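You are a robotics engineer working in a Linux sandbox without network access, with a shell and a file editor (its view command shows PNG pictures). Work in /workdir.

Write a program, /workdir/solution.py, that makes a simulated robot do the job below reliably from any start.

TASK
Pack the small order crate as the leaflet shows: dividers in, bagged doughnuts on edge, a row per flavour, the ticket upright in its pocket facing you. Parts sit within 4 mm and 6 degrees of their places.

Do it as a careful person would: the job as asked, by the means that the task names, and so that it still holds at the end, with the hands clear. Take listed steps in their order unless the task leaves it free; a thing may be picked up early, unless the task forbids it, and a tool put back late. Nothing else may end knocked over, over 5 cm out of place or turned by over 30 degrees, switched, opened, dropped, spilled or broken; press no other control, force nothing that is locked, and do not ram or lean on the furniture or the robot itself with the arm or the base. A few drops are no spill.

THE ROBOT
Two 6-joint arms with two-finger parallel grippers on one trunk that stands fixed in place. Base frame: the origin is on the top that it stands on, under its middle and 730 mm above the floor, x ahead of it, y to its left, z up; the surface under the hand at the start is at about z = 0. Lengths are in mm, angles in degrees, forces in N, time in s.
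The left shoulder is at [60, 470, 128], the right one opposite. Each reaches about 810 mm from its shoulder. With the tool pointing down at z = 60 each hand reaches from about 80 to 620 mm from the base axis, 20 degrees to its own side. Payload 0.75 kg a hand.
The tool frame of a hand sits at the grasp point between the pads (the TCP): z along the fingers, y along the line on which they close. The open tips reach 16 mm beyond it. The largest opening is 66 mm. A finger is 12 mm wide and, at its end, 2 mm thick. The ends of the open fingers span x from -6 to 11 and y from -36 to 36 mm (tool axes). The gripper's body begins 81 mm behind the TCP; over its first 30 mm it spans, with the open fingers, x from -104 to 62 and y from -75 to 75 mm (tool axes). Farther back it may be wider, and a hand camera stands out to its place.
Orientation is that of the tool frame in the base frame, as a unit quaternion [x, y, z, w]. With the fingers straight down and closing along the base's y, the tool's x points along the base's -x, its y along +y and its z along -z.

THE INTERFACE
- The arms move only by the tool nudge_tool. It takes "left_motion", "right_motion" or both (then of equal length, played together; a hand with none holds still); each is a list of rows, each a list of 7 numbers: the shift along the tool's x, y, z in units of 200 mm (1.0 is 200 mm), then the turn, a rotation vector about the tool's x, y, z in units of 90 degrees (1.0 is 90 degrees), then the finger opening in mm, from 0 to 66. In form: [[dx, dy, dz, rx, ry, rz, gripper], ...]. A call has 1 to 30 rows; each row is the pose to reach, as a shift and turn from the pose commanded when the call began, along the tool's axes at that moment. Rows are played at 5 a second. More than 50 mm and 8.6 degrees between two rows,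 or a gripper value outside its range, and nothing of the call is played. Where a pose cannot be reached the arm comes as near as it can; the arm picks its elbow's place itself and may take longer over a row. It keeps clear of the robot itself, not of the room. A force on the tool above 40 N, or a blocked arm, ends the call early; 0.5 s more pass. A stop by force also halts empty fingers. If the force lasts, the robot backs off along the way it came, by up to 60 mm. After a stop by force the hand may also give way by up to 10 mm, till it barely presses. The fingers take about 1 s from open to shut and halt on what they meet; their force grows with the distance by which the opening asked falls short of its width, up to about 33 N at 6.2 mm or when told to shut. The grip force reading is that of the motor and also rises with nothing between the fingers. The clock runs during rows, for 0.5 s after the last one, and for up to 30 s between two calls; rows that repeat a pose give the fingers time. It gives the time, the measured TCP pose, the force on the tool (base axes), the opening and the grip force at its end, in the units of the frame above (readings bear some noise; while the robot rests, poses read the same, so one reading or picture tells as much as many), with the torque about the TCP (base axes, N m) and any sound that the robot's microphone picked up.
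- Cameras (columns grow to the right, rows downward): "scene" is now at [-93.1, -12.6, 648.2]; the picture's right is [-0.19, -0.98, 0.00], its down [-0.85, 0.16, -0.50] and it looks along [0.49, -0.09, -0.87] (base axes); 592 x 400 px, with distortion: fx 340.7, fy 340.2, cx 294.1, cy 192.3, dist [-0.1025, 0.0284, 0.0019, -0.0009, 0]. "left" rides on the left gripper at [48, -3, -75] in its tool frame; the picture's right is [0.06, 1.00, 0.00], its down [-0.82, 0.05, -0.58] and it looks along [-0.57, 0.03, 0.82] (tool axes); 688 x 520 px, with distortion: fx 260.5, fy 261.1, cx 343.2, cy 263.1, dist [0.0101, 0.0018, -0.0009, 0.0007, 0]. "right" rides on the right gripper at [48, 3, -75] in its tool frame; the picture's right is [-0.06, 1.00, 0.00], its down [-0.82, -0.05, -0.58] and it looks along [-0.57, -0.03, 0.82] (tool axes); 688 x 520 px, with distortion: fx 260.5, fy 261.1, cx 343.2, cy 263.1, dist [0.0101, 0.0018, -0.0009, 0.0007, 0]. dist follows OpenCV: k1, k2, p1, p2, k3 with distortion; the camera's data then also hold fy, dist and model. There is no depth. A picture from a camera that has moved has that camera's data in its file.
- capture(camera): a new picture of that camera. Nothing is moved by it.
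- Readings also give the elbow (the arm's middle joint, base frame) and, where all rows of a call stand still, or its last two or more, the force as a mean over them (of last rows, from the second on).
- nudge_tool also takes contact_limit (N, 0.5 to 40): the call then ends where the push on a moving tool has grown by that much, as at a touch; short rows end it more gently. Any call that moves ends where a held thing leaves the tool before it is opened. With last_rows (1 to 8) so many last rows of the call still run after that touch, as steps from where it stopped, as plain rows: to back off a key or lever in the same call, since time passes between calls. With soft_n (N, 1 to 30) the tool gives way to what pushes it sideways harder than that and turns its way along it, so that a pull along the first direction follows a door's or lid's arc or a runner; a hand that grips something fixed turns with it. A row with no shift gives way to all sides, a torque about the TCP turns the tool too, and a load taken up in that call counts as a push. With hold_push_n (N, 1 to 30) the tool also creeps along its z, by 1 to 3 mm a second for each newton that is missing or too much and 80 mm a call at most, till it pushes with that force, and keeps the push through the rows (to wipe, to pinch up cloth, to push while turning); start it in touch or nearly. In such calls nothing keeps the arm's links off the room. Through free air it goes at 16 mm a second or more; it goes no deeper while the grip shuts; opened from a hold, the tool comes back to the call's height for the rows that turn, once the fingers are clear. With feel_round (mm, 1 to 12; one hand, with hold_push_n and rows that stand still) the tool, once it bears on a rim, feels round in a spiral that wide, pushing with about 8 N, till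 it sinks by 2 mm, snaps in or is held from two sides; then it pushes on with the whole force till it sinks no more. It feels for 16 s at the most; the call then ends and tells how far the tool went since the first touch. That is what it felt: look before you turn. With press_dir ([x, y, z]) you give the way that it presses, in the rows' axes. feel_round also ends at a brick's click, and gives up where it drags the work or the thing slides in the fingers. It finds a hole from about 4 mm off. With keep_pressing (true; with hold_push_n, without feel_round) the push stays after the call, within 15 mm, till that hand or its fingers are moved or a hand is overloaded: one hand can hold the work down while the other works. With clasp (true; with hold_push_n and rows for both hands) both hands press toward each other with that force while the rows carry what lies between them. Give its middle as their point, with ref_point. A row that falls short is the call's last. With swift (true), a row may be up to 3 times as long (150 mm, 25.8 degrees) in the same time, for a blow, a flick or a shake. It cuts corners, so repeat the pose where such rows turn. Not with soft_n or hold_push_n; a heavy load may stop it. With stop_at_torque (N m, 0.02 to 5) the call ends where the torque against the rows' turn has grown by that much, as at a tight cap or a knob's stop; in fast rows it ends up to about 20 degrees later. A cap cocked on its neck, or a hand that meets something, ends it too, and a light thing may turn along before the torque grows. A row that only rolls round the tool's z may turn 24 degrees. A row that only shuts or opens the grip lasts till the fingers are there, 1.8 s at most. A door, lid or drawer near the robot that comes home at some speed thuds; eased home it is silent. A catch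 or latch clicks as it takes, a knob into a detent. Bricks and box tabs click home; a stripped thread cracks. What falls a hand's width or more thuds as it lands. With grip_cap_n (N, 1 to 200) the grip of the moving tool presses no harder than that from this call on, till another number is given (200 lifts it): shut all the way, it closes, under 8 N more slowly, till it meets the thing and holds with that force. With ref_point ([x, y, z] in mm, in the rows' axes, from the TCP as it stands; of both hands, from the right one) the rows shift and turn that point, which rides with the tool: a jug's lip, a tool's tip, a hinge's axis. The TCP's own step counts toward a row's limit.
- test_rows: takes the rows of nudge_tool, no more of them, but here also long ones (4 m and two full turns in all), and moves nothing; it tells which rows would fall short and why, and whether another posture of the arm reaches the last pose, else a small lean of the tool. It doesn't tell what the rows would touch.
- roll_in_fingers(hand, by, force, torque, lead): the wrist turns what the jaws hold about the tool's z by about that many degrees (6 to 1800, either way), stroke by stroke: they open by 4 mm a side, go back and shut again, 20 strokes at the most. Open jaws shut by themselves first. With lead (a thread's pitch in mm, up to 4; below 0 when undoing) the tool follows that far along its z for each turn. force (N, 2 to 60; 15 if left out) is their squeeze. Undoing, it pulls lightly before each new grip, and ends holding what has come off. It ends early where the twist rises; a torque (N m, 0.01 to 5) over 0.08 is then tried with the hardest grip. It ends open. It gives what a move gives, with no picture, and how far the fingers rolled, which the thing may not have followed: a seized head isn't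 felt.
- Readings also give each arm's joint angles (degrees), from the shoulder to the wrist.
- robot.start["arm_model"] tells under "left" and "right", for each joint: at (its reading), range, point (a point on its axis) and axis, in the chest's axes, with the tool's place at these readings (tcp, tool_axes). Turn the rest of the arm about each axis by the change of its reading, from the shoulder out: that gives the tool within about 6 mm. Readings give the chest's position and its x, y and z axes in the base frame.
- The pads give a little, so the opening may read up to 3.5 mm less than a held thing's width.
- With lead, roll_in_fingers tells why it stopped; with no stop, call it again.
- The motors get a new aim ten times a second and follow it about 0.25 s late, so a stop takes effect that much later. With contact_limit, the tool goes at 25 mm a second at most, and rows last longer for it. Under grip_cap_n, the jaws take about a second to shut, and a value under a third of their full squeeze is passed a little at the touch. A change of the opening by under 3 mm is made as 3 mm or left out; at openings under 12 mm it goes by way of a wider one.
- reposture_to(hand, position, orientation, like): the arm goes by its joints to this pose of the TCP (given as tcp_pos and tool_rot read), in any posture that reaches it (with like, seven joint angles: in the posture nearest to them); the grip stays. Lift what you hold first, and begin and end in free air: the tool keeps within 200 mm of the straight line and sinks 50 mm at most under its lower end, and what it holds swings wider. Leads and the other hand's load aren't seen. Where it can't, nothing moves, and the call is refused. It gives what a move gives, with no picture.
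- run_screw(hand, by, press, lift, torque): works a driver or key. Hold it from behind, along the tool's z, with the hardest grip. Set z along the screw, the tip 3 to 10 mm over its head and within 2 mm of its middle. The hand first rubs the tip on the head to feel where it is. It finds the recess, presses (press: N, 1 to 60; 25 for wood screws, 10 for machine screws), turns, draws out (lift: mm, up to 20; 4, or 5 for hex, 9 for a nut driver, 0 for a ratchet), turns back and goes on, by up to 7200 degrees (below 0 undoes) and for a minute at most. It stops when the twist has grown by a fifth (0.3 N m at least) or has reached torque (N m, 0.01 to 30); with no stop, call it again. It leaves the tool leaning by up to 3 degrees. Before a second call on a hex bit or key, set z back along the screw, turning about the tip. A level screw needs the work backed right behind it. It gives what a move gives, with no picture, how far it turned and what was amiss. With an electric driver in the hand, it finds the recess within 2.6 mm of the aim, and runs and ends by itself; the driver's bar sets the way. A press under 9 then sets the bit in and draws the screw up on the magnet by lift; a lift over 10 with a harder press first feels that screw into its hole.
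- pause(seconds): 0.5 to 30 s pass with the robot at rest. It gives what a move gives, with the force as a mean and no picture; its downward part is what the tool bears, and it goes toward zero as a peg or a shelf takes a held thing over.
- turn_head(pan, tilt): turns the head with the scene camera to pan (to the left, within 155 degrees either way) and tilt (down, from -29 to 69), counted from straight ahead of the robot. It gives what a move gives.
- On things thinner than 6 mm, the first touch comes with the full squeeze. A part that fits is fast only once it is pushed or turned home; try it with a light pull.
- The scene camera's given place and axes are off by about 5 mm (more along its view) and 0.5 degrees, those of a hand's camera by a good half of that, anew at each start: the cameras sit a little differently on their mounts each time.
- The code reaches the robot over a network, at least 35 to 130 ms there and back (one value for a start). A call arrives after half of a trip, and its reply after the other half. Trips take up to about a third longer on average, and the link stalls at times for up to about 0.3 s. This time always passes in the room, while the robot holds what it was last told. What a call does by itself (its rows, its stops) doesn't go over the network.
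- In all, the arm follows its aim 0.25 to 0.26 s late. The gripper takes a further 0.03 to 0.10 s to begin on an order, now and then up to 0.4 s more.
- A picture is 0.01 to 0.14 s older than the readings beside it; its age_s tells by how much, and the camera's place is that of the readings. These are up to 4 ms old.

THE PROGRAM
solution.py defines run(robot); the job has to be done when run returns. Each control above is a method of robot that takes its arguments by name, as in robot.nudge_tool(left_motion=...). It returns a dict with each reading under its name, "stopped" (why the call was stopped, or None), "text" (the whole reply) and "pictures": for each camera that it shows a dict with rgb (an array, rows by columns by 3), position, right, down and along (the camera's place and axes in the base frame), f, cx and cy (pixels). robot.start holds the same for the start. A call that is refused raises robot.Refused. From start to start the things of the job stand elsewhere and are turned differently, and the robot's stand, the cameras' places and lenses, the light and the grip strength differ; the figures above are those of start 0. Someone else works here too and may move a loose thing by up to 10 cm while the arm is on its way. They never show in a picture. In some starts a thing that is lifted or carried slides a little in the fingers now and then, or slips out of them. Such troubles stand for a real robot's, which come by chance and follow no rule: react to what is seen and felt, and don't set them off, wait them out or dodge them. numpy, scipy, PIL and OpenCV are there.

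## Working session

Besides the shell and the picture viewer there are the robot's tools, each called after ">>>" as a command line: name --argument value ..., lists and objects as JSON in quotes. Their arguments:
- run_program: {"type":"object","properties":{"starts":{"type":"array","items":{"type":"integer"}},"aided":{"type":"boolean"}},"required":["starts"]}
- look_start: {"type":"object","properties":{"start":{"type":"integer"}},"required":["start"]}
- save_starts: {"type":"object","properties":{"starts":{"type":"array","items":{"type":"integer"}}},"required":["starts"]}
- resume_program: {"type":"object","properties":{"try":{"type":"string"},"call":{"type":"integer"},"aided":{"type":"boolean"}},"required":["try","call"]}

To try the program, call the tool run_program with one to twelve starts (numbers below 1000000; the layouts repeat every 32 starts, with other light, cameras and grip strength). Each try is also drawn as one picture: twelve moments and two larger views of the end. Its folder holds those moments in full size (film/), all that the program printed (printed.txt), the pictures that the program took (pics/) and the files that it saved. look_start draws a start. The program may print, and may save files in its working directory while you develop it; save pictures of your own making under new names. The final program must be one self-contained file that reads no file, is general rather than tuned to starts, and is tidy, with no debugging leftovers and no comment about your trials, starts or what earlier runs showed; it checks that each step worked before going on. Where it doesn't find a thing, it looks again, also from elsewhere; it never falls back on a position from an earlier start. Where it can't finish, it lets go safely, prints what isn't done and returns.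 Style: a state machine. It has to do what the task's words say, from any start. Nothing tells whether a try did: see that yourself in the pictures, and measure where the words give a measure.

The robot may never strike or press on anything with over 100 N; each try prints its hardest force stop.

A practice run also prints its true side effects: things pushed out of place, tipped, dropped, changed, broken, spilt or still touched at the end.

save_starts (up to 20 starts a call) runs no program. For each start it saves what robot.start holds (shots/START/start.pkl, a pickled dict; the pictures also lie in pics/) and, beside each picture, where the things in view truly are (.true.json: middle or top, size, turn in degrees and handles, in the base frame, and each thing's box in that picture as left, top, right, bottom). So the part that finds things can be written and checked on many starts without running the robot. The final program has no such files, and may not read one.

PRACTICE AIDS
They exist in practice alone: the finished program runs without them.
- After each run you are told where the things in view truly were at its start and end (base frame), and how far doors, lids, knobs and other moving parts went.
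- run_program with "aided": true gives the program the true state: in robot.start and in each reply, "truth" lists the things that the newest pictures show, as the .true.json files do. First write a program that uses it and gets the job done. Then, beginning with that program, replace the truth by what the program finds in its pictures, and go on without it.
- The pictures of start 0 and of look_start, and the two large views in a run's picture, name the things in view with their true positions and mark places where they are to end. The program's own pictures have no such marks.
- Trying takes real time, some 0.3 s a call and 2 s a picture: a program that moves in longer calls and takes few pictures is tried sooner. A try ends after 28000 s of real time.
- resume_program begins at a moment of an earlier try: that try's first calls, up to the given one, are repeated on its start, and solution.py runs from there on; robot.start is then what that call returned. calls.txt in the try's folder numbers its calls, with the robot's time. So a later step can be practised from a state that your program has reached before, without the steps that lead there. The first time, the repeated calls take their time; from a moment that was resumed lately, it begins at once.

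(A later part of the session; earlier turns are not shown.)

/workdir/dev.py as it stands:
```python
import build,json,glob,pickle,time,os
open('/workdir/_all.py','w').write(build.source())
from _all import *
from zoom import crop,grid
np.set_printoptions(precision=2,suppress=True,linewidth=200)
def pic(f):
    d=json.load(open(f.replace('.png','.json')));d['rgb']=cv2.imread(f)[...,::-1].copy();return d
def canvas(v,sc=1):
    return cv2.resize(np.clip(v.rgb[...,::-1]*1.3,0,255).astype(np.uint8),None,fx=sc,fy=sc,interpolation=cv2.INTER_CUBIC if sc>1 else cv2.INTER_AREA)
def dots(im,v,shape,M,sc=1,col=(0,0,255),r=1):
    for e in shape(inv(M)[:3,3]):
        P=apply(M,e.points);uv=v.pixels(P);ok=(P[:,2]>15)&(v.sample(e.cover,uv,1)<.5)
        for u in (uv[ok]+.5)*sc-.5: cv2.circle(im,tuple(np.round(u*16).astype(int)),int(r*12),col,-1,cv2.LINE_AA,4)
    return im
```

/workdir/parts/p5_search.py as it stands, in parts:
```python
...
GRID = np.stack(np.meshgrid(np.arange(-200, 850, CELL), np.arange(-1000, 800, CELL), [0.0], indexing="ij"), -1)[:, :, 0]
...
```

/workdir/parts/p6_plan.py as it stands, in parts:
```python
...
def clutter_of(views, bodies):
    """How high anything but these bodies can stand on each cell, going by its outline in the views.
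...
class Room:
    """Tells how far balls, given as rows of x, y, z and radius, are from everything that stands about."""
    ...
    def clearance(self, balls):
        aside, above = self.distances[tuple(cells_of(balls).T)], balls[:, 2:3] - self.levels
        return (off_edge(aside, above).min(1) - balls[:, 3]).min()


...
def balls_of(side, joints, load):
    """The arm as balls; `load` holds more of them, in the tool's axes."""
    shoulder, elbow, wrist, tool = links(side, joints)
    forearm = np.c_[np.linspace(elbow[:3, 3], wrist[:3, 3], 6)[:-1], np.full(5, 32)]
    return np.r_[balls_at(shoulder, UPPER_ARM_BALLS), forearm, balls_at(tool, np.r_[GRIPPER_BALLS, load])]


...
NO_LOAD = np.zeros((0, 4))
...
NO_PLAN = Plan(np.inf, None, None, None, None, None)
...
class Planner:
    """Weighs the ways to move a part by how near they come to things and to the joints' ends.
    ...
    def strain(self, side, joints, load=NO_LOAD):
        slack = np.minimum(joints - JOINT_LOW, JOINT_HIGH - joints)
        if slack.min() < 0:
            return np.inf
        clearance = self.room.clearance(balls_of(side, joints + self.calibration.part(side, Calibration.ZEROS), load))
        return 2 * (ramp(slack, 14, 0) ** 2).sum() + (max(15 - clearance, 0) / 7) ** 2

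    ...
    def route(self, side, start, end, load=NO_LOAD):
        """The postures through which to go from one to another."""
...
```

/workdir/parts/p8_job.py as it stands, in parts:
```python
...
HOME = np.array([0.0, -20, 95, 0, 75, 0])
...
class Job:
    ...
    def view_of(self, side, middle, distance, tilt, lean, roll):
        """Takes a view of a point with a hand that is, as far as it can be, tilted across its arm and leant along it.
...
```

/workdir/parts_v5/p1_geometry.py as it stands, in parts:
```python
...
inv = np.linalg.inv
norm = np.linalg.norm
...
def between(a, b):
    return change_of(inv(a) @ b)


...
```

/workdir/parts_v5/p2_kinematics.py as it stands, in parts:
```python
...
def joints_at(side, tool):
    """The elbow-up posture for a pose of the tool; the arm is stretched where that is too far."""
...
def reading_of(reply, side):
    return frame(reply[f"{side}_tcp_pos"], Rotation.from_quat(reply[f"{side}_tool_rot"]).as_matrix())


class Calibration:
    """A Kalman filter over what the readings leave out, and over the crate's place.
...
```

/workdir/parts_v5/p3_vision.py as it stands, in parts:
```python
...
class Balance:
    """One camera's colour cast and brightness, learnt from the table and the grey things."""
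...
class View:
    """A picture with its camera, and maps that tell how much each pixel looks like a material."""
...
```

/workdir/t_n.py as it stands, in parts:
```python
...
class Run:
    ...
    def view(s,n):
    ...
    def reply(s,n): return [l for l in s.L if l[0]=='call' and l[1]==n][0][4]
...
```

```bash
cd /workdir && awk -F'[][]' '$2>=440' runs/046_start22/notes.txt | grep -v "crate right\|crate left" | cut -c1-210 | head -60
```

```text
      chocolate [464.7 171.8] true-err [-0.3 -2.7  0.  -4.6] tilt 0 
      chocolate [464.7 171.8] true-err [-0.3 -2.7  0.  -4.6] tilt 0 
      chocolate [464.7 171.8] true-err [-0.3 -2.7  0.  -4.6] tilt 0 
      chocolate [464.7 171.8] true-err [-0.3 -2.7  0.  -4.6] tilt 0 
      chocolate [464.7 171.8] true-err [-0.3 -2.7  0.  -4.6] tilt 0 
[446] TROUBLE align: dropped on purpose
[456] crate scene 0.51 [-0.1 -0.3  0.4  0.   0.   0.4]
[456] map suspects [array([  45.1, -218.8]), array([ 387.5, -412.2]), array([ 576.8, -260.8]), array([ 582.8, -152.5]), array([579.,  59.])] trays [array([333.1, 174.3]), array([ 302.4, -309.9])] 
      chocolate [464.7 171.8] true-err [-0.3 -2.7  0.  -4.6] tilt 0 
[462] examine chocolate [  45.1 -218.8] score 0.59 share 0.68 (array([  50.5, -219.8,   22.6]), array([12.6, 99.2, -3. ]), 'TRUE [  48. -217.   21.] tilt 90 yaw -163.0')
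[462] plan chocolate [  50.5 -219.8] right lean 0 False scoop rest 1 cost 3.6 [ 100. -190.] true-err [-1.6  3.4  1.6  2.7] tilt 90
[464] part 0.59 score 0.49 [-2.2  0.   1.1  0.  -2.4 -0. ] true-err [-3.7  2.1  1.6  0.8] tilt 90
[467] part 0.48 score 0.40 [-0.5  0.   0.9  0.   0.3  0. ] true-err [-4.2  1.2  1.6  1. ] tilt 90
[471] stroke [ 1.8 23.6 28.5  0.7  0.1 -0.1]
[473] scoop 56.9
[475] scoop 56.9
[480] carried true-err [ 0.4  3.7  5.5 -0. ] tilt 3
[493] examine chocolate [  99.1 -191.4] score 0.60 share 0.71 (array([ 102.2, -133.3,   22.5]), array([-1. , 99.9, -3.3]), 'TRUE [  99. -131.   21.] tilt 90 yaw 3.0')
[493] plan chocolate [ 102.2 -133.3] right lean 0 False scoop rest 1 cost 3.4 [ 100. -130.] true-err [-3.1  2.5  1.5 -0.3] tilt 90
[496] part 0.51 score 0.40 [ 0.4  0.   1.1 -0.  -1.9 -0. ] true-err [-2.7  1.4  1.5 -1.8] tilt 90
[499] part 0.36 score 0.28 [0.1 0.  0.3 0.  0.  0. ] true-err [-2.5  1.1  1.5 -1.8] tilt 90
[503] stroke [ 1.6 21.5 31.8  1.2  0.4 -0.1]
[505] scoop 56.2
[508] scoop 42.1
[512] carried true-err [ 3.7  1.1 20.4  0.1] tilt 2
[524] examine chocolate [ 100.1 -128.3] score 0.49 share 0.57 (array([  96.8, -129.2,   38.8]), array([ 7.7, -6.9, 99.5]), 'TRUE [  97. -128.   36.] tilt 0 yaw -180.0')
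[524] plan chocolate [ 252. -503.] right lean 0 True grasp rest 1 cost 0.0 the middle chocolate doughnut true-err [-0.9  1.7  0.  -9.9] tilt 0
[527] part 0.55 score 0.54 [-1.1 -3.4  0.   0.   0.   7.8] true-err [-2.6 -1.4  0.  -2.1] tilt 0
[530] part 0.62 score 0.61 [ 0.  -0.2  0.   0.   0.   1. ] true-err [-2.6 -1.6  0.  -1.1] tilt 0
[535] grasp 40.6
[537] TROUBLE grasp: the right arm was stopped (stopped: stopped in row 9 (right hand): the held thing left the tool; the commanded pose is now the measured one)
[549] crate scene 0.52 [ 0.8 -0.3  0.3  0.   0.   0.4]
[549] map suspects [array([ 210.2, -556.7]), array([ 388.2, -448.3]), array([ 252.6, -500.3]), array([ 577.1, -262.2]), array([ 583.9, -153.8])] trays [array([332.9, 174.8]), array([ 302.4, -309.2])] 
      chocolate [464.7 171.8] true-err [-0.3 -2.7  0.  -4.6] tilt 0 
[550] TROUBLE examine: the right arm was stopped (stopped: stopped in row 23 (right hand): the force on the tool passed its limit at 43 N (the readings are from after the stop); the commanded pose is now the me
[596] crate scene 0.50 [ 0.4 -0.3  0.2  0.   0.   0.3]
[596] map suspects [array([ 211.5, -557.4]), array([ 387. , -449.2]), array([ 252.6, -500.3]), array([ 575.8, -261.3]), array([ 582.3, -152.6])] trays [array([332.6, 176.1]), array([ 302.3, -310. ])] 
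      chocolate [464.7 171.8] true-err [-0.3 -2.7  0.  -4.6] tilt 0 
[598] TROUBLE examine: the right arm was stopped (stopped: stopped in row 24 (right hand): the force on the tool passed its limit at 40 N (the readings are from after the stop); the commanded pose is now the me
[600] TROUBLE survey: the right arm was stopped (stopped: stopped in row 15 (right hand): the force on the tool passed its limit at 40 N (the readings are from after the stop); the commanded pose is now the mea
[632] TROUBLE survey: the right arm was stopped (stopped: stopped in row 5 (right hand): the force on the tool passed its limit at 40 N (the readings are from after the stop); the commanded pose is now the meas
[634] TROUBLE survey: the right arm was stopped (stopped: stopped in row 5 (right hand): the force on the tool passed its limit at 40 N (the readings are from after the stop); the commanded pose is now the meas
[666] TROUBLE survey: the right arm was stopped (stopped: stopped in row 6 (right hand): the force on the tool passed its limit at 42 N (the readings are from after the stop); the commanded pose is now the meas
[668] TROUBLE survey: the right arm was stopped (stopped: stopped in row 6 (right hand): the force on the tool passed its limit at 40 N (the readings are from after the stop); the commanded pose is now the meas
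[700] TROUBLE survey: the right arm was stopped (stopped: stopped in row 10 (right hand): the force on the tool passed its limit at 40 N (the readings are from after the stop); the commanded pose is now the mea
```

```bash
cd /workdir && awk -F'[][]' '$2>=425 && $2<600' runs/046_start113/notes.txt | grep -v "crate right\|crate left" | cut -c1-230 | head -50; cat t_n.py | head -60
```

```text
[427] carried true-err [ 0.6  0.5  0.2 -0.1] tilt 0
[433] plan chocolate [369.6 439.5] left lean 0 True grasp rest 1 cost 0.0 the near chocolate doughnut true-err [ 1.6  1.5  0.  -0. ] tilt 0
[435] part 0.61 score 0.58 [-0.1 -2.7  0.   0.   0.   0.3] true-err [ 1.5 -1.2  0.   0.3] tilt 0
[438] part 0.67 score 0.61 [0.2 0.  0.  0.  0.  0. ] true-err [ 1.7 -1.1  0.   0.3] tilt 0
[443] grasp 40.8
[445] TROUBLE grasp: the left arm was stopped (stopped: stopped in row 9 (left hand): the held thing left the tool; the commanded pose is now the measured one)
[456] crate scene 0.51 [-0.3 -0.2  0.1  0.  -0.  -0.1]
[459] TROUBLE align: the chocolate has left the fingers
[469] crate scene 0.52 [-0.9  0.1 -0.1 -0.  -0.  -0. ]
[469] map suspects [array([169. , -42.7]), array([525.8, -87.3]), array([ 296.9, -388.6]), array([513.9, 122.8]), array([ 523.3, -197.2])] trays [array([279.7, 184.2]), array([ 280.3, -269.1])] 
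[475] examine chocolate [169.  -42.7] score 0.13 share 0.26 (array([237.9, -39.2,  78.6]), array([  2.6,  62.8, -77.8]), 'TRUE [225. -37.  40.] tilt 0 yaw 90.0')
[482] examine chocolate [525.8 -87.3] score 0.09 share 0.23 (array([514.9, -60.3,  57. ]), array([  0.4,   3.6, -99.9]), 'TRUE [282. -37.  40.] tilt 0 yaw 90.0')
[489] examine chocolate [ 296.9 -388.6] score 0.11 share 0.21 (array([ 294.4, -459.8,   17.7]), array([-70.7,  -0.1, -70.7]), 'TRUE [282. -37.  40.] tilt 0 yaw 90.0')
[496] examine chocolate [513.9 122.8] score 0.04 share 0.15 (array([516. , 105.6,  27.6]), array([-100. ,    1.6,    0.6]), 'TRUE [282. -37.  40.] tilt 0 yaw 90.0')
[503] examine chocolate [ 523.3 -197.2] score 0.08 share 0.22 (array([ 507.1, -179.3,   37.9]), array([-71.7,   3. , -69.7]), 'TRUE [282. -37.  40.] tilt 0 yaw 90.0')
[503] TROUBLE choose: no chocolate is in sight
[548] crate scene 0.53 [-0.2 -0.1  0.1  0.  -0.  -0. ]
[548] map suspects [array([169. , -42.7]), array([524.3, -85.4]), array([ 297.2, -388.6]), array([514.7, 123. ]), array([ 524.1, -197.4])] trays [array([279.6, 186.3]), array([ 280.7, -269.1])] 
[555] examine chocolate [169.  -42.7] score 0.15 share 0.29 (array([239.4, -37.1,  76.1]), array([  0.4,  70.5, -70.9]), 'TRUE [225. -37.  40.] tilt 0 yaw 90.0')
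[562] examine chocolate [524.3 -85.4] score 0.06 share 0.18 (array([ 508.2, -178.3,   19.7]), array([  1. ,  11.5, -99.3]), 'TRUE [282. -37.  40.] tilt 0 yaw 90.0')
[569] examine chocolate [ 297.2 -388.6] score 0.11 share 0.24 (array([ 348.4, -435.1,   21.9]), array([  6.4,  74.3, -66.6]), 'TRUE [282. -37.  40.] tilt 0 yaw 90.0')
[576] examine chocolate [514.7 123. ] score 0.04 share 0.17 (array([512.2, 100.1,  29.1]), array([-70.8,  -2.9, -70.6]), 'TRUE [282. -37.  40.] tilt 0 yaw 90.0')
[583] examine chocolate [ 524.1 -197.4] score 0.08 share 0.22 (array([ 511.3, -174. ,   42. ]), array([  3.1,  -8. , -99.6]), 'TRUE [282. -37.  40.] tilt 0 yaw 90.0')
[583] TROUBLE choose: no chocolate is in sight
from dev import *
import sys
class Run:
    def __init__(s,run):
        s.dir=glob.glob(f'runs/{run}*')[0];s.L=pickle.load(open(s.dir+'/log.pkl','rb'))
        fs=[f for f in sorted(glob.glob(s.dir+'/pics/*.png'),key=lambda f:int(os.path.basename(f).split('_')[0])) if not os.path.basename(f).startswith('000')]
        caps=[(l[1],l[3]['camera']) for l in s.L if l[0]=='call' and l[2]=='capture']
        s.files={};k=0
        for n,c in caps:
            while k<len(fs) and c not in os.path.basename(fs[k]): k+=1
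            if k<len(fs): s.files[n]=(c,fs[k]);k+=1
        s.bal={}
    def view(s,n):
        c,f=s.files[n]
        if c not in s.bal:
            s.bal[c]=Balance()
            for cc,ff in [x for x in s.files.values() if x[0]==c][:8]: s.bal[c].correct(pic(ff)['rgb'])
        v=View(c,pic(f),s.bal[c])
        for l in s.L:
            if l[0]!='call' and l[1]==n: v.pose,v.doubt=l[3],l[4]
        return v
    def notes(s,n=None,what=None): return [l for l in s.L if l[0]!='call' and (n is None or l[1]==n) and (what is None or l[0]==what)]
    def overlay(s,n,sc=1):
        v=s.view(n);im=canvas(v,sc)
        for l in s.notes(n):
            if not l[5]: continue
            P=l[5][0]
            if l[0]=='crate': dots(im,v,crate_shape,P,sc,(255,0,255))
            elif l[0]=='held': dots(im,v,KINDS[l[7]].held_shape,P,sc,(0,255,255))
            elif l[0] in('part','check'): dots(im,v,(KINDS[l[7]].loose_look if l[0]=='part' else KINDS[l[7]].packed_look).shape,inv(v.pose)@P,sc,(255,0,0))
        cv2.putText(im,str(n),(5,20),0,.7,(0,255,255),2)
        return im
    def truth(s,n): 
        T=None
        for l in s.L:
            if l[0]=='call' and l[1]<=n: T=l[4].get('truth',T)
        return T
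    def reply(s,n): return [l for l in s.L if l[0]=='call' and l[1]==n][0][4]
def true_pose(t):
    n = t["name"]
    if "order crate" in n: return standing(*t["centre"][:2], 0, t["yaw"]) @ shift(y=-3.5)
    return standing(*t["centre"], t["yaw"] + 90 * n.endswith("divider"))
if __name__=='__main__':
    R=Run(sys.argv[1]);sc=float(os.environ.get('SC',1))
    grid([R.overlay(int(n),sc) for n in sys.argv[2:]],int(os.environ.get('C',2)))
```

```bash
cd /workdir && export OMP_NUM_THREADS=1 OPENBLAS_NUM_THREADS=1 && cat > t_calls.py <<'EOF'
from t_n import *
R=Run(sys.argv[1]);side=sys.argv[2];a,b=int(sys.argv[3]),int(sys.argv[4])
for l in R.L:
    if l[0]=='call' and a<=l[1]<=b and l[2] not in('capture','turn_head') and side+'_tcp_pos' in l[4]:
        r=l[4];print(l[1],l[2][:6],np.round(r[side+'_tcp_pos']),np.round(r[side+'_joint angles']),'el',np.round(r[side+'_elbow']),'F',np.round(r[side+'_ft_force']),'w',r[side+'_grip_width'],(r.get('stopped') or '')[:18])
EOF
python t_calls.py 046_start22 right 535 636 | cut -c1-170; python t_calls.py 046_start113 left 443 459 | cut -c1-170
```

```text
535 nudge_ [ 248. -498.   66.] [  -9.  -22.    0.  145.    0.   58. -162.] el [   2. -461.  428.] F [-0.  0.  1.] w 40.6 
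537 nudge_ [ 250. -498.  102.] [  -9.  -26.    0.  140.    0.   67. -162.] el [ -20. -458.  423.] F [ 1.  2. -2.] w 30.4 stopped in row 9 (
538 repost [ 249. -499.  102.] [  -9.  -26.    0.  140.    0.   67. -162.] el [ -20. -457.  423.] F [ 1.  1. -1.] w 18.7 
539 nudge_ [ 249. -499.  103.] [  -9.  -26.    0.  140.    0.   67. -162.] el [ -20. -457.  423.] F [0. 0. 0.] w 2.3 
540 nudge_ [ 249. -500.  103.] [  -9.  -26.    0.  140.    0.   67. -162.] el [ -20. -457.  423.] F [0. 0. 1.] w 56.2 
541 nudge_ [ 250. -500.  138.] [  -9.  -29.    0.  135.    0.   75. -162.] el [ -33. -455.  419.] F [ 0.  1. -2.] w 56.2 
542 nudge_ [ 250. -499.  170.] [  -9.  -31.    0.  130.    0.   81. -162.] el [ -42. -454.  416.] F [ 1.  0. -2.] w 56.2 
543 nudge_ [ 404. -470.  336.] [  0. -20.   0.  95.  -0.  75.  -0.] el [  14. -470.  430.] F [-3. -0. -3.] w 56.2 
550 nudge_ [ 240. -557.  274.] [-38. -30.   0. 110.  12. 101. -44.] el [ -16. -411.  418.] F [-1. -0. -0.] w 65.9 stopped in row 23 
551 repost [ 240. -557.  274.] [-38. -30.   0. 110.  12. 101. -44.] el [ -16. -411.  418.] F [ 0.  1. -1.] w 65.9 
552 nudge_ [ 402. -470.  333.] [  0. -20.   0.  95.  -0.  75.   0.] el [  13. -470.  430.] F [ 3. -0.  2.] w 65.9 
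567 nudge_ [ 401. -470.  334.] [  0. -20.   0.  96.  -0.  75.   0.] el [  12. -470.  430.] F [1. 0. 2.] w 65.9 
569 nudge_ [ 401. -470.  334.] [  0. -20.   0.  96.  -0.  75.   0.] el [  11. -470.  430.] F [1. 0. 1.] w 65.9 
571 nudge_ [ 400. -470.  335.] [  0. -20.   0.  96.  -0.  75.   0.] el [  11. -470.  430.] F [ 1. -1.  1.] w 65.9 
572 nudge_ [ 400. -470.  335.] [  0. -20.   0.  96.  -0.  75.   0.] el [  11. -470.  430.] F [ 1. -0. -1.] w 65.9 
574 nudge_ [ 400. -470.  335.] [  0. -21.   0.  96.  -0.  75.   0.] el [  10. -470.  430.] F [1. 1. 0.] w 65.9 
576 nudge_ [ 400. -470.  335.] [  0. -21.   0.  96.  -0.  75.   0.] el [  10. -470.  430.] F [0. 1. 0.] w 65.9 
577 nudge_ [ 400. -470.  335.] [  0. -21.   0.  96.  -0.  75.   0.] el [  10. -470.  430.] F [ 0. -1. -0.] w 65.9 
579 nudge_ [ 400. -470.  335.] [  0. -21.   0.  96.  -0.  75.   0.] el [  10. -470.  430.] F [ 1. -1.  0.] w 65.9 
581 nudge_ [ 400. -470.  336.] [  0. -21.   0.  96.  -0.  75.   0.] el [  10. -470.  430.] F [ 0. -0.  0.] w 65.9 
582 nudge_ [ 400. -470.  336.] [  0. -21.   0.  96.  -0.  75.   0.] el [   9. -470.  430.] F [ 0. -1. -0.] w 65.9 
583 nudge_ [ 362. -470.  288.] [  0. -10.   0.  90.   0. 100.   0.] el [  65. -470.  434.] F [-2. -0. -1.] w 65.9 
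585 nudge_ [ 362. -470.  288.] [ -0. -10.   0.  90.   0. 100. 160.] el [  65. -470.  434.] F [ 1. -0.  1.] w 65.9 
587 nudge_ [ 272. -259.  288.] [ 45. -11.   0.  90.   0. 100.   0.] el [  62. -468.  434.] F [-2. -1. -2.] w 65.9 
588 nudge_ [ 272. -258.  288.] [ 45. -11.   0.  90.  -0. 100.  -0.] el [  62. -468.  434.] F [-1. -2. -2.] w 65.9 
590 nudge_ [ 272. -258.  289.] [ 45. -10.   0.  90.  -0. 100. 160.] el [  63. -467.  434.] F [-1. -1. -0.] w 65.9 
592 nudge_ [  60. -171.  288.] [ 90. -11.   0.  90.   0. 100.   0.] el [  60. -468.  434.] F [-0. -2. -2.] w 65.9 
593 nudge_ [  60. -171.  288.] [ 90. -11.   0.  90.   0. 100.  -0.] el [  60. -468.  434.] F [ 1. -2. -2.] w 65.9 
595 nudge_ [  60. -170.  289.] [ 90. -11.   0.  90.   0. 100. 160.] el [  60. -467.  434.] F [ 1. -2. -1.] w 65.9 
597 nudge_ [ 254. -417.  272.] [  4. -24.   0. 106.  11. 107.  63.] el [  -6. -475.  427.] F [ 2. -0.  1.] w 65.9 
598 nudge_ [ 182. -523.  260.] [-54. -34.   0. 119.  22. 113. -19.] el [ -10. -372.  409.] F [-1.  0. -0.] w 65.9 stopped in row 24 
599 repost [ 182. -523.  259.] [-54. -34.   0. 119.  22. 113. -19.] el [ -10. -372.  409.] F [ 1.  1. -0.] w 65.9 
600 nudge_ [ 137. -539.  251.] [-90. -41.   0. 126.  25. 117. -62.] el [  59. -317.  393.] F [1. 0. 0.] w 65.9 stopped in row 15 
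615 nudge_ [ 137. -539.  251.] [-90. -41.   0. 126.  25. 117. -62.] el [  59. -316.  393.] F [ 0. -0.  1.] w 65.9 
617 nudge_ [ 137. -539.  251.] [-90. -41.   0. 126.  25. 117. -62.] el [  59. -316.  392.] F [ 0. -0. -0.] w 65.9 
619 nudge_ [ 137. -539.  251.] [-90. -41.   0. 126.  25. 117. -62.] el [  59. -316.  392.] F [1. 0. 0.] w 65.9 
620 nudge_ [ 137. -539.  251.] [-90. -41.   0. 126.  25. 117. -62.] el [  59. -316.  392.] F [ 0.  1. -1.] w 65.9 
622 nudge_ [ 137. -539.  251.] [-90. -41.   0. 126.  25. 117. -62.] el [  59. -316.  392.] F [-1.  0.  1.] w 65.9 
624 nudge_ [ 137. -539.  251.] [-90. -41.   0. 126.  25. 117. -62.] el [  59. -316.  392.] F [ 0. -0.  1.] w 65.9 
625 nudge_ [ 137. -539.  251.] [-90. -41.   0. 126.  25. 117. -62.] el [  59. -316.  392.] F [0. 1. 0.] w 65.9 
627 nudge_ [ 137. -539.  251.] [-90. -41.   0. 126.  25. 117. -62.] el [  59. -316.  392.] F [ 0.  0. -0.] w 65.9 
629 nudge_ [ 137. -539.  251.] [-90. -42.   0. 126.  25. 117. -62.] el [  59. -316.  392.] F [-0. -0.  0.] w 65.9 
630 nudge_ [ 137. -539.  251.] [-90. -42.   0. 126.  25. 117. -62.] el [  59. -316.  392.] F [ 1. -1.  0.] w 65.9 
631 repost [ 137. -539.  251.] [-90. -42.   0. 126.  25. 117. -62.] el [  59. -316.  392.] F [ 0. -1.  0.] w 65.9 
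632 nudge_ [ 138. -539.  254.] [-84. -41.   0. 124.  23. 117. -57.] el [  45. -320.  394.] F [1. 6. 0.] w 65.9 stopped in row 5 (
633 repost [ 137. -539.  254.] [-84. -41.   0. 124.  23. 117. -57.] el [  45. -320.  394.] F [2. 4. 1.] w 65.9 
634 nudge_ [ 140. -540.  255.] [-79. -40.   0. 123.  21. 116. -51.] el [  31. -323.  395.] F [-0.  4.  2.] w 65.9 stopped in row 5 (
443 nudge_ [373. 438.  67.] [  7.   1.   0. 122.  -2.  58.  10.] el [122. 463. 427.] F [-0. -1. -0.] w 40.8 
445 nudge_ [373. 439. 102.] [  7.  -3.   0. 118.  -2.  65.  10.] el [104. 465. 431.] F [-1.  0. -2.] w 33.5 stopped in row 9 (
446 repost [374. 438. 102.] [  7.  -3.   0. 118.  -2.  65.  10.] el [104. 465. 431.] F [ 2. -0.  1.] w 29.5 
447 nudge_ [374. 438. 102.] [  7.  -3.   0. 118.  -2.  64.  10.] el [104. 465. 431.] F [ 1. -1.  0.] w 25.5 
448 nudge_ [373. 439. 138.] [  7.  -5.   0. 114.  -2.  72.  10.] el [ 91. 466. 432.] F [ 0. -1. -2.] w 14.0 
449 nudge_ [373. 437. 170.] [  7.  -7.   0. 109.  -2.  78.  10.] el [ 82. 467. 433.] F [ 0.  0. -2.] w 3.5 
450 nudge_ [403. 468. 334.] [  0. -20.   0.  95.  -0.  75.   0.] el [ 13. 470. 430.] F [ 1. -1. -2.] w 0.0 
457 nudge_ [189. -33. 179.] [76. 35.  0. 48. -2. 97. -8.] el [111. 256. 341.] F [-1.  6. -2.] w 0.0 
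458 nudge_ [170. -42. 171.] [79. 37.  0. 46. -2. 97. -9.] el [104. 248. 333.] F [-2.  7. -2.] w 0.0 
```

View /workdir/runs/046_start22/film.png

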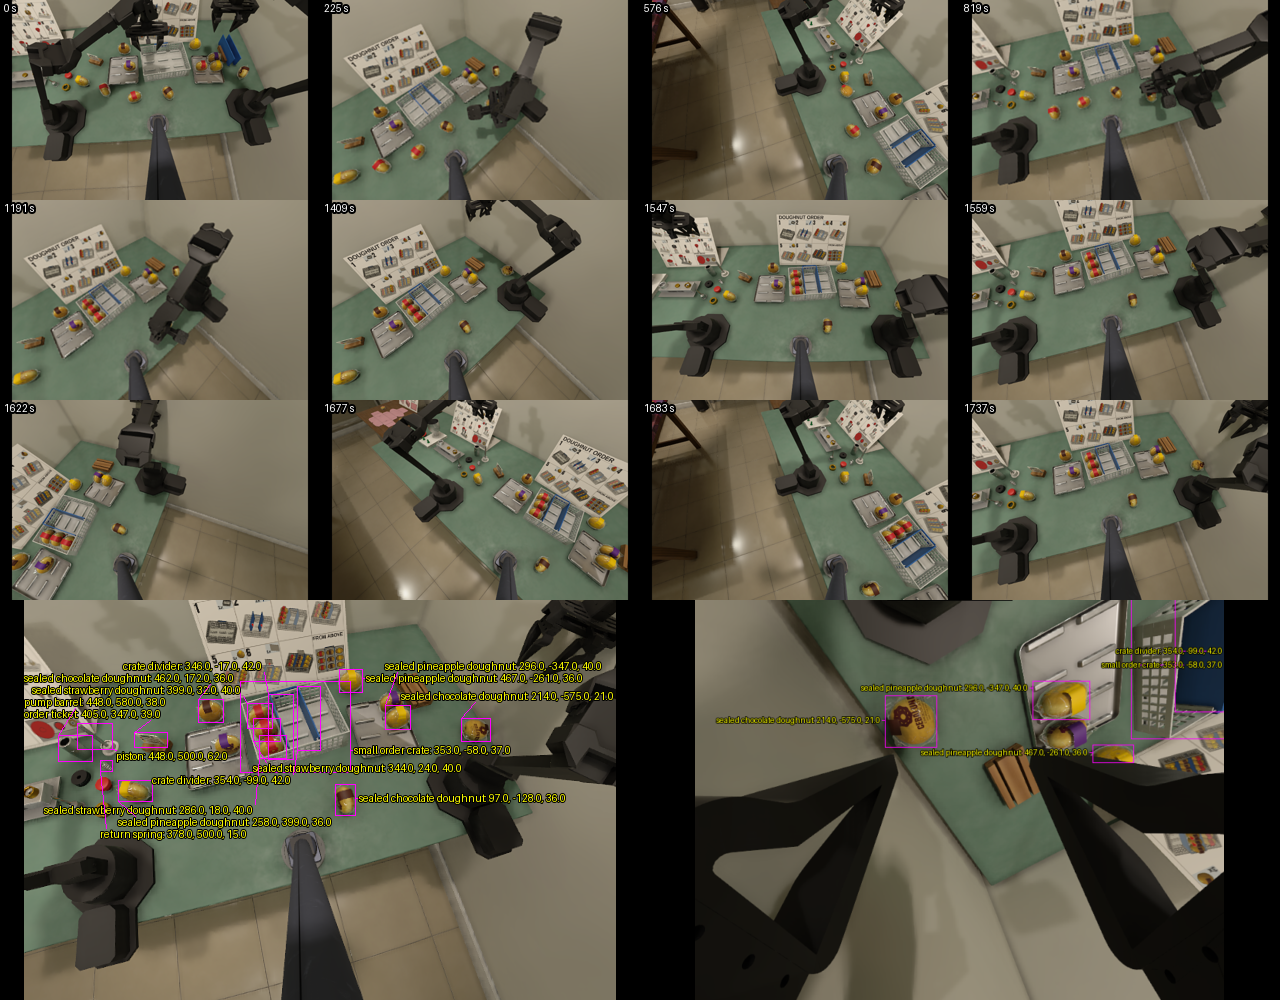

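```bash
cd /workdir && export OMP_NUM_THREADS=1 OPENBLAS_NUM_THREADS=1 && cat parts/p2_kinematics.py | sed -n 1,75p && cat > t_wall.py <<'EOF'
from t_n import *
R=Run(sys.argv[1])
sc=[n for n,(c,f) in R.files.items() if c=='scene'][:3]
V=[R.view(n) for n in sc]
C=clutter_of(V,[]);room=Room(C,[])
free=GRID[C<1000][:,:2];print('room',free.min(0),free.max(0),'table',room.table)
cal=Calibration({});pl=Planner(cal,room,[])
for n in map(int,sys.argv[2:]):
    r=R.reply(n);q=joints_at('right',reading_of(r,'right'));b=balls_of('right',q,NO_LOAD)
    k=np.argmin(b[:,1]-b[:,3]);print(n,q.round(),'min y ball',k,b[k].round(),'clear %.0f'%room.clearance(b),'strain %.1f'%pl.strain('right',q))
    print('   route home',[p.round() for p in pl.route('right',q,HOME)])
EOF
python t_wall.py 046_start22 550 597 598 600 632 634
```

```text
# ---------------------------------------------------------------------------- the arms' geometry

SIDES = ("left", "right")
SHOULDERS = {"left": np.array([60.0, 470, 128]), "right": np.array([60.0, -470, 128])}
UPPER_ARM, FOREARM, HAND = np.array([59.55, 0, 300]), 300.0, 199.7
JOINT_LOW = np.array([-135, -99, 20, -170, 12, -170])
JOINT_HIGH = np.array([135, 66, 172, 170, 122, 170])
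DOWN = turn(1, 180)


def links(side, joints):
    """The frames of the shoulder, the elbow, the wrist and the tool."""
    shoulder = frame(SHOULDERS[side]) @ turn(2, joints[0]) @ turn(1, joints[1])
    elbow = shoulder @ frame(UPPER_ARM) @ turn(1, joints[2])
    wrist = elbow @ shift(z=FOREARM) @ turn(2, joints[3]) @ turn(1, joints[4])
    return shoulder, elbow, wrist, wrist @ turn(2, joints[5]) @ shift(z=HAND)


def tool_at(side, joints):
    return links(side, joints)[-1]


def joints_at(side, tool):
    """The elbow-up posture for a pose of the tool; the arm is stretched where that is too far."""
    wrist = tool[:3, 3] - HAND * tool[:3, 2] - SHOULDERS[side]
    upper, kink = norm(UPPER_ARM), np.arctan2(UPPER_ARM[0], UPPER_ARM[2])
    bend = np.arccos(np.clip((wrist @ wrist - upper ** 2 - FOREARM ** 2) / (2 * upper * FOREARM), -1, 1))
    lean = np.arctan2(norm(wrist[:2]), wrist[2]) - np.arctan2(FOREARM * np.sin(bend), upper + FOREARM * np.cos(bend))
    waist, shoulder, elbow = np.array([np.arctan2(wrist[1], wrist[0]), lean - kink, bend + kink]) / RAD
    rest = (turn(2, waist) @ turn(1, shoulder + elbow)).T @ tool
    hand = np.arctan2(rest[1, 2], rest[0, 2]), np.arccos(np.clip(rest[2, 2], -1, 1)), np.arctan2(rest[2, 1], -rest[2, 0])
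    return np.r_[waist, shoulder, elbow, np.array(hand) / RAD]


def within_limits(joints):
    return bool(((joints > JOINT_LOW) & (joints < JOINT_HIGH)).all())


def reading_of(reply, side):
    return frame(reply[f"{side}_tcp_pos"], Rotation.from_quat(reply[f"{side}_tool_rot"]).as_matrix())


class Calibration:
    """A Kalman filter over what the readings leave out, and over the crate's place.

    For each arm it holds the error of its foot, of its joints' zeros and of its camera's mount,
    and for the head that of its camera's mount.
    """
    ARM = [1.5, 1.5, 1.5, 0.35, 0.35, 0.1, 1.2, 0.5, 0.7, 3.0, 1.0, 2.5, 2.0, 2.3, 3.3, 0.2, 0.2, 0.2]
    FOOT, ZEROS, MOUNT = slice(0, 6), slice(6, 12), slice(12, 18)
    HEAD, CRATE = slice(36, 42), slice(42, 45)
    UNMODELLED = spread(0.6, 0.6, 0.6, 0.13, 0.13, 0.13)

    def __init__(self, mounts):
        self.mounts = mounts
        self.state = np.zeros(45)
        self.doubt = spread(*self.ARM, *self.ARM, 3.5, 3.5, 7, 0.55, 0.55, 0.5, 1, 1, 1)

    def part(self, side, which):
        return self.state[18 * SIDES.index(side):][which]

    def tool(self, side, joints):
        return moved(self.part(side, self.FOOT)) @ tool_at(side, joints + self.part(side, self.ZEROS))

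    def joints(self, side, tool):
        return joints_at(side, inv(moved(self.part(side, self.FOOT))) @ tool) - self.part(side, self.ZEROS)

    def mount(self, side):
        return self.mounts[side] @ moved(self.part(side, self.MOUNT))

    def camera(self, view):
        if view.camera == "scene":
            return view.stated @ moved(self.state[self.HEAD])
        joints = joints_at(view.camera, view.stated @ inv(self.mounts[view.camera]))
        return self.tool(view.camera, joints) @ self.mount(view.camera)
room [-200. -665.] [845. 795.] table (array([-200., -645.]), array([845., 795.]))
550 [-38. -30. 110.  12. 101. -43.] min y ball 12 [ 222. -631.  359.   19.] clear 18 strain 0.0
   route home [array([  0., -20.,  95.,   0.,  75.,   0.])]
597 [  4. -24. 106.  11. 107.  63.] min y ball 1 [ -57. -517.  403.   38.] clear 53 strain 0.0
   route home [array([  0., -20.,  95.,   0.,  75.,   0.])]
598 [-54. -34. 119.  22. 113. -19.] min y ball 24 [ 164. -615.  436.   38.] clear 14 strain 0.3
   route home [array([  0., -20.,  95.,   0.,  75.,   0.])]
600 [-90. -41. 126.  25. 117. -62.] min y ball 24 [  61. -615.  419.   38.] clear 14 strain 0.8
   route home [array([  0., -20.,  95.,   0.,  75.,   0.])]
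632 [-84. -41. 124.  23. 117. -57.] min y ball 24 [  75. -617.  427.   38.] clear 14 strain 0.8
   route home [array([  0., -20.,  95.,   0.,  75.,   0.])]
634 [-79. -40. 123.  21. 116. -51.] min y ball 24 [  88. -615.  433.   38.] clear 14 strain 0.6
   route home [array([  0., -20.,  95.,   0.,  75.,   0.])]
```

```bash
cd /workdir && export OMP_NUM_THREADS=1 OPENBLAS_NUM_THREADS=1 && cat > t_wall2.py <<'EOF'
from t_n import *
for run in sys.argv[1:]:
    R=Run(run)
    sc=[n for n,(c,f) in R.files.items() if c=='scene']
    groups=[]
    for n in sc:
        if groups and n-groups[-1][-1]<=2: groups[-1].append(n)
        else: groups.append([n])
    last=[l for l in R.L if l[0]=='crate' and l[2]=='scene'][-1]
    v=View('scene',pic(R.files[last[1]][1]),Balance())
    out=[]
    for g in groups[:7]:
        V=[R.view(n) for n in g]
        notes=[l for l in R.L if l[0]=='crate' and l[2]=='scene' and l[1]==g[-1]]
        for x in V: x.pose=x.stated
        if notes:
            k=np.argmin([norm(between(x.stated,notes[0][3])[3:]) for x in V]); corr=inv(V[k].stated)@notes[0][3]
            for x in V: x.pose=x.stated@corr
        C=clutter_of(V,[]);free=GRID[C<1000][:,:2]
        y=[GRID[i,np.nonzero(C[i]==0)[0].min(),1] for i in (70,90,110,130) if (C[i]==0).any()]
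        out.append('%d:%d %s'%(len(g),free[:,1].min(),np.array(y,int)))
    print(run,*out)
EOF
python t_wall2.py 046_start22 046_start7 045_start22
```

```text
046_start22 3:-665 [-640 -640 -640 -640] 3:-645 [-625 -625 -625 -625] 3:-645 [-625 -625 -625 -625] 7:-665 [-640 -640 -640 -640] 3:-645 [-625 -620 -625 -625] 3:-645 [-625 -620 -625 -625] 3:-645 [-625 -555 -625 -620]
046_start7 3:-655 [-630 -615 -605 -630] 3:-645 [-625 -620 -610 -625] 3:-645 [-625 -625 -625 -625] 3:-645 [-625 -625 -625 -625] 3:-645 [-620 -620 -625 -625] 3:-645 [-620 -620 -625 -625] 3:-645 [-620 -620 -625 -620]
045_start22 3:-665 [-640 -640 -640 -640] 3:-645 [-625 -625 -625 -625] 3:-645 [-625 -625 -625 -625] 7:-665 [-640 -640 -640 -640] 3:-645 [-625 -625 -625 -625] 3:-645 [-625 -625 -625 -625] 3:-645 [-625 -620 -625 -625]
```

```bash
cd /workdir && export OMP_NUM_THREADS=1 OPENBLAS_NUM_THREADS=1 && cat > t_wall3.py <<'EOF'
from t_n import *
class J(Job):
    def __init__(s,wall):
        s.calibration=Calibration({});s.grip=None;s.plan=NO_PLAN;s.failures=[];s.q=HOME
        s.clutter=np.where(GRID[...,1]<wall,1000,0);s.P=Planner(s.calibration,Room(s.clutter,[]),[])
    def planner(s,w=None): return s.P
    def look(s,side): return None
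    def go(s,side,q):
        r=s.P.route(side,s.q,q);pts=np.concatenate([np.linspace(a,b,25) for a,b in zip([s.q]+r,r)])
        ys=[(lambda b:(b[:,1]-b[:,3]).min())(balls_of(side,p,NO_LOAD)) for p in pts]
        print('   ',q.round(),'via',len(r)-1,'min y on way %.0f end %.0f'%(min(ys),ys[-1]),'strain %.1f'%s.P.strain(side,q));s.q=q
for wall in (-645,-665):
  for roll in (0,30,-30):
    print(wall,roll);j=J(wall)
    for tilt,lean in ((25,15),(0,-15),(-25,15)): j.view_of('right',np.array([210,-557,50.]),170,tilt,lean,roll)
EOF
python t_wall3.py
```

```text
-645 0
    [-85. -53. 136.  20.  98. -51.] via 1 min y on way -663 end -631 strain 0.0
    [-30. -34. 122.   0.  97.  -0.] via 1 min y on way -644 end -630 strain 0.0
    [ 31. -35. 131. -21. 101.  58.] via 0 min y on way -630 end -629 strain 0.0
-645 30
    [-97. -60. 139.  24. 102. -30.] via 0 min y on way -657 end -633 strain 0.0
    [-25. -40. 125.  -0.  94.  35.] via 1 min y on way -648 end -631 strain 0.0
    [ 32. -33. 131. -21.  99.  89.] via 0 min y on way -631 end -625 strain 0.0
-645 -30
    [-103.  -54.  139.   23.  100.  -97.] via 1 min y on way -676 end -633 strain 0.0
    [-35. -40. 125.   0.  94. -35.] via 0 min y on way -646 end -632 strain 0.0
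    [ 28. -37. 131. -22. 101.  24.] via 0 min y on way -632 end -626 strain 0.0
-665 0
    [-122.  -43.  141.   25.  106.  -85.] via 2 min y on way -705 end -648 strain 0.0
    [-30. -28. 118.  -0.  99.  -0.] via 0 min y on way -678 end -642 strain 0.0
    [ 31. -35. 131. -21. 101.  58.] via 0 min y on way -642 end -629 strain 0.0
-665 30
    [-78. -55. 136.  20.  97. -14.] via 0 min y on way -656 end -646 strain 0.0
    [-27. -27. 118.   1.  99.  33.] via 1 min y on way -667 end -654 strain 0.0
    [ 40. -36. 134. -23. 100.  97.] via 0 min y on way -654 end -651 strain 0.0
-665 -30
    [-121.  -40.  141.   25.  103. -115.] via 2 min y on way -711 end -661 strain 0.9
    [-33. -27. 118.  -1.  99. -33.] via 0 min y on way -688 end -655 strain 0.0
    [ 28. -37. 131. -22. 101.  24.] via 0 min y on way -655 end -626 strain 0.0
```

```bash
cd /workdir && for s in 114 7; do echo == $s; awk '/KNOCKED/{f=1} f' runs/046_start$s/notes.txt | grep -v "crate right\|crate left\|crate scene\|blueberry\|check the .* doughnut\|check the .* divider\|misfit" | cut -c1-170 | head -42; done
```

```text
== 114
KNOCKED ticket
[662] hover [-0.2  0.2 -1.   0.2 -0.   0. ]
[664] feet [-12.8 -12.8]
[664] entered True [ 0.1 -0.6 12.2  0.2 -0.   0.1] w 0.6
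[667] seated False [-3.   1.5  4.1  0.9  1.3 -0.1] w 1.0
[674] hover [-1.2 -0.5 -0.4 -0.2 -0.2 -0.1]
[676] feet [-11.8 -11.6]
[676] entered True [ 0.4  0.1 13.3  0.  -0.2  0.1] w 0.6
  reply nudge_tool {'stopped in row 5 (right hand)': "the force on the tool changed by as much as was asked; the commanded pose now lies on the row's line, as far along a
  reply nudge_tool {'stopped in row 2 (right hand)': "the force on the tool changed by as much as was asked; the commanded pose now lies on the row's line, as far along a
  reply nudge_tool {'stopped in row 2 (right hand)': "the force on the tool changed by as much as was asked; the commanded pose now lies on the row's line, as far along a
[681] seated False [-0.6 -0.2  5.1 -0.1  0.4  0.2] w 0.6
[689] hover [ 0.   0.1 -1.8  0.  -0.  -0. ]
  reply nudge_tool {'stopped in row 4 (right hand)': "the force on the tool changed by as much as was asked; the commanded pose now lies on the row's line, as far along a
[693] feet [-18.3 -18.5]
[693] entered True [ 0.4 -0.9  6.6  0.   0.2 -0. ] w 0.6
  reply nudge_tool {'stopped in row 4 (right hand)': "the force on the tool changed by as much as was asked; the commanded pose now lies on the row's line, as far along a
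  reply nudge_tool {'stopped in row 4 (right hand)': "the force on the tool changed by as much as was asked; the commanded pose now lies on the row's line, as far along a
  reply nudge_tool {'stopped in row 2 (right hand)': "the force on the tool changed by as much as was asked; the commanded pose now lies on the row's line, as far along a
[698] seated False [-0.1 -1.2  4.8  0.1  0.6  0. ] w 0.6
[706] hover [-0.3  0.6 -1.  -0.1  0.1 -0. ]
[708] feet [-15.1 -15. ]
[708] entered True [ 1.2  0.1  9.9 -0.2 -0.1  0. ] w 0.6
  reply nudge_tool {'stopped in row 5 (right hand)': "the force on the tool changed by as much as was asked; the commanded pose now lies on the row's line, as far along a
  reply nudge_tool {'stopped in row 2 (right hand)': "the force on the tool changed by as much as was asked; the commanded pose now lies on the row's line, as far along a
  reply nudge_tool {'stopped in row 2 (right hand)': "the force on the tool changed by as much as was asked; the commanded pose now lies on the row's line, as far along a
[713] seated False [ 0.6 -0.4  5.   0.1  0.6  0.1] w 0.6
[721] hover [-1.   0.5 -0.7  0.1  0.1 -0.1]
[723] feet [-14.1 -14.3]
[723] entered True [-1.4  0.7 10.8  0.   0.2 -0.1] w 0.6
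  reply nudge_tool {'stopped in row 5 (right hand)': "the force on the tool changed by as much as was asked; the commanded pose now lies on the row's line, as far along a
  reply nudge_tool {'stopped in row 4 (right hand)': "the force on the tool changed by as much as was asked; the commanded pose now lies on the row's line, as far along a
  reply nudge_tool {'stopped in row 3 (right hand)': "the force on the tool changed by as much as was asked; the commanded pose now lies on the row's line, as far along a
[728] seated False [-0.9 -0.6  5.1 -0.1  0.7  0.2] w 0.6
[736] hover [ 0.3 -0.7 -0.5 -0.1  0.1 -0.1]
[738] feet [-12.9 -13. ]
[738] entered True [-0.8  0.9 12.  -0.2  0.1  0.1] w 0.6
  reply nudge_tool {'stopped in row 5 (right hand)': "the force on the tool changed by as much as was asked; the commanded pose now lies on the row's line, as far along a
  reply nudge_tool {'stopped in row 3 (right hand)': "the force on the tool changed by as much as was asked; the commanded pose now lies on the row's line, as far along a
  reply nudge_tool {'stopped in row 3 (right hand)': "the force on the tool changed by as much as was asked; the commanded pose now lies on the row's line, as far along a
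[743] seated False [-0.8  0.5  4.9 -0.2  0.6 -0. ] w 0.6
[751] hover [-0.1  0.2  0.9  0.   0.2 -0.1]
== 7
KNOCKED ticket
[647] hover [-0.1  0.4  1.1  0.1  0.2  0.2]
[649] feet [-13.1 -13.1]
[649] entered True [-0.4 -0.3 11.9 -0.1  0.  -0. ] w 0.9
[652] seated False [ 1.3  1.4  5.8  0.1 -1.3  0.3] w 0.9
[659] hover [-0.1 -0.6 -1.6 -0.3 -0.   0. ]
[661] feet [-11.1 -11. ]
[661] entered True [ 0.2  0.6 14.   0.  -0.1  0. ] w 0.9
[664] seated False [ 2.2  2.1  5.5  0.3 -1.3  0.2] w 0.9
[671] hover [ 1.1 -0.4  2.1  0.1 -0.3 -0.2]
[675] feet [-18.7 -18.3]
[675] entered True [ 0.4 -0.1  6.5 -0.1 -0.3 -0. ] w 0.9
[678] seated False [ 1.8  0.9  5.2  0.3 -1.2  0.3] w 0.9
[685] hover [ 0.3 -0.2  1.3 -0.2 -0.1 -0.3]
[687] feet [-12.4 -12.5]
[687] entered True [ 0.2  0.8 12.6 -0.   0.1  0.1] w 0.9
[690] seated False [ 1.6  1.5  5.3  0.3 -1.1  0.4] w 0.9
[697] hover [-0.3 -0.6  0.2 -0.   0.1 -0.2]
[699] feet [-13.1 -13.4]
[699] entered True [-1.9 -0.3 11.7  0.   0.2 -0. ] w 0.9
[702] seated False [-0.1  1.6  4.8  0.3 -1.   0.2] w 0.9
[711] hover [-0.1 -0.  -0.   0.1  0.1  0.3]
[713] feet [-11.8 -11.7]
[713] entered True [ 0.9  1.4 13.3 -0.3 -0.1  0.1] w 0.9
[716] seated False [ 2.4  2.   5.  -0.  -1.2  0.1] w 0.9
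[723] hover [-0.5 -0.4 -0.9  0.1  0.1 -0.3]
[726] entered False [ 3.  -0.  26.7  0.4 -2.1  0.4] w 0.9
[726] seated False [ 3.  -0.  26.7  0.4 -2.1  0.4] w 0.9
[731] carried true-err [ 4.3  1.2 -3.8 -0.5] tilt 17
  reply nudge_tool {'stopped in row 4 (left hand)': "the force on the tool changed by as much as was asked; the commanded pose now lies on the row's line, as far along as
  reply nudge_tool {'stopped in row 3 (left hand)': "the force on the tool changed by as much as was asked; the commanded pose now lies on the row's line, as far along as
  reply nudge_tool {'stopped in row 3 (left hand)': "the force on the tool changed by as much as was asked; the commanded pose now lies on the row's line, as far along as
[742] plan ticket [284.4 344.5] left lean 55 True grasp rest 1 cost 2.5 the ticket true-err [ 19.8 -46.3  38.    0.4] tilt 90
[744] part 0.24 score 0.12 [-5.5 -3.1  0.   0.   0.  -1.2] true-err [ 14.4 -49.4  38.   -0.8] tilt 90
[744] TROUBLE approach: the ticket is not where it was
[752] map suspects [array([431.2, 379.3]), array([266.4, 334.8]), array([230.7, 483.6]), array([334.8, 689.3]), array([582.7,  57.2])] trays [array([332. , 176.3]), array
      ticket [445.6 -43. ] true-err [395.1 141.5  38.    5. ] tilt 90
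[752] plan ticket [445.6 -43. ] right lean 10 True grasp rest 1 cost 0.1 the ticket true-err [395.1 141.5  38.    5. ] tilt 90
[754] part 0.26 score 0.00 [-0.1  0.6  0.   0.   0.  -0.3] true-err [394.9 142.1  38.    4.7] tilt 90
[754] TROUBLE approach: the ticket is not where it was
[762] map suspects [array([431.2, 379.3]), array([266. , 334.8]), array([231. , 484.1]), array([335.7, 690.6]), array([582.9,  57.4])] trays [array([332.2, 176.5]), array
      ticket [285.  339.6] true-err [ 24.6 -45.4  38.   -0.3] tilt 90
```

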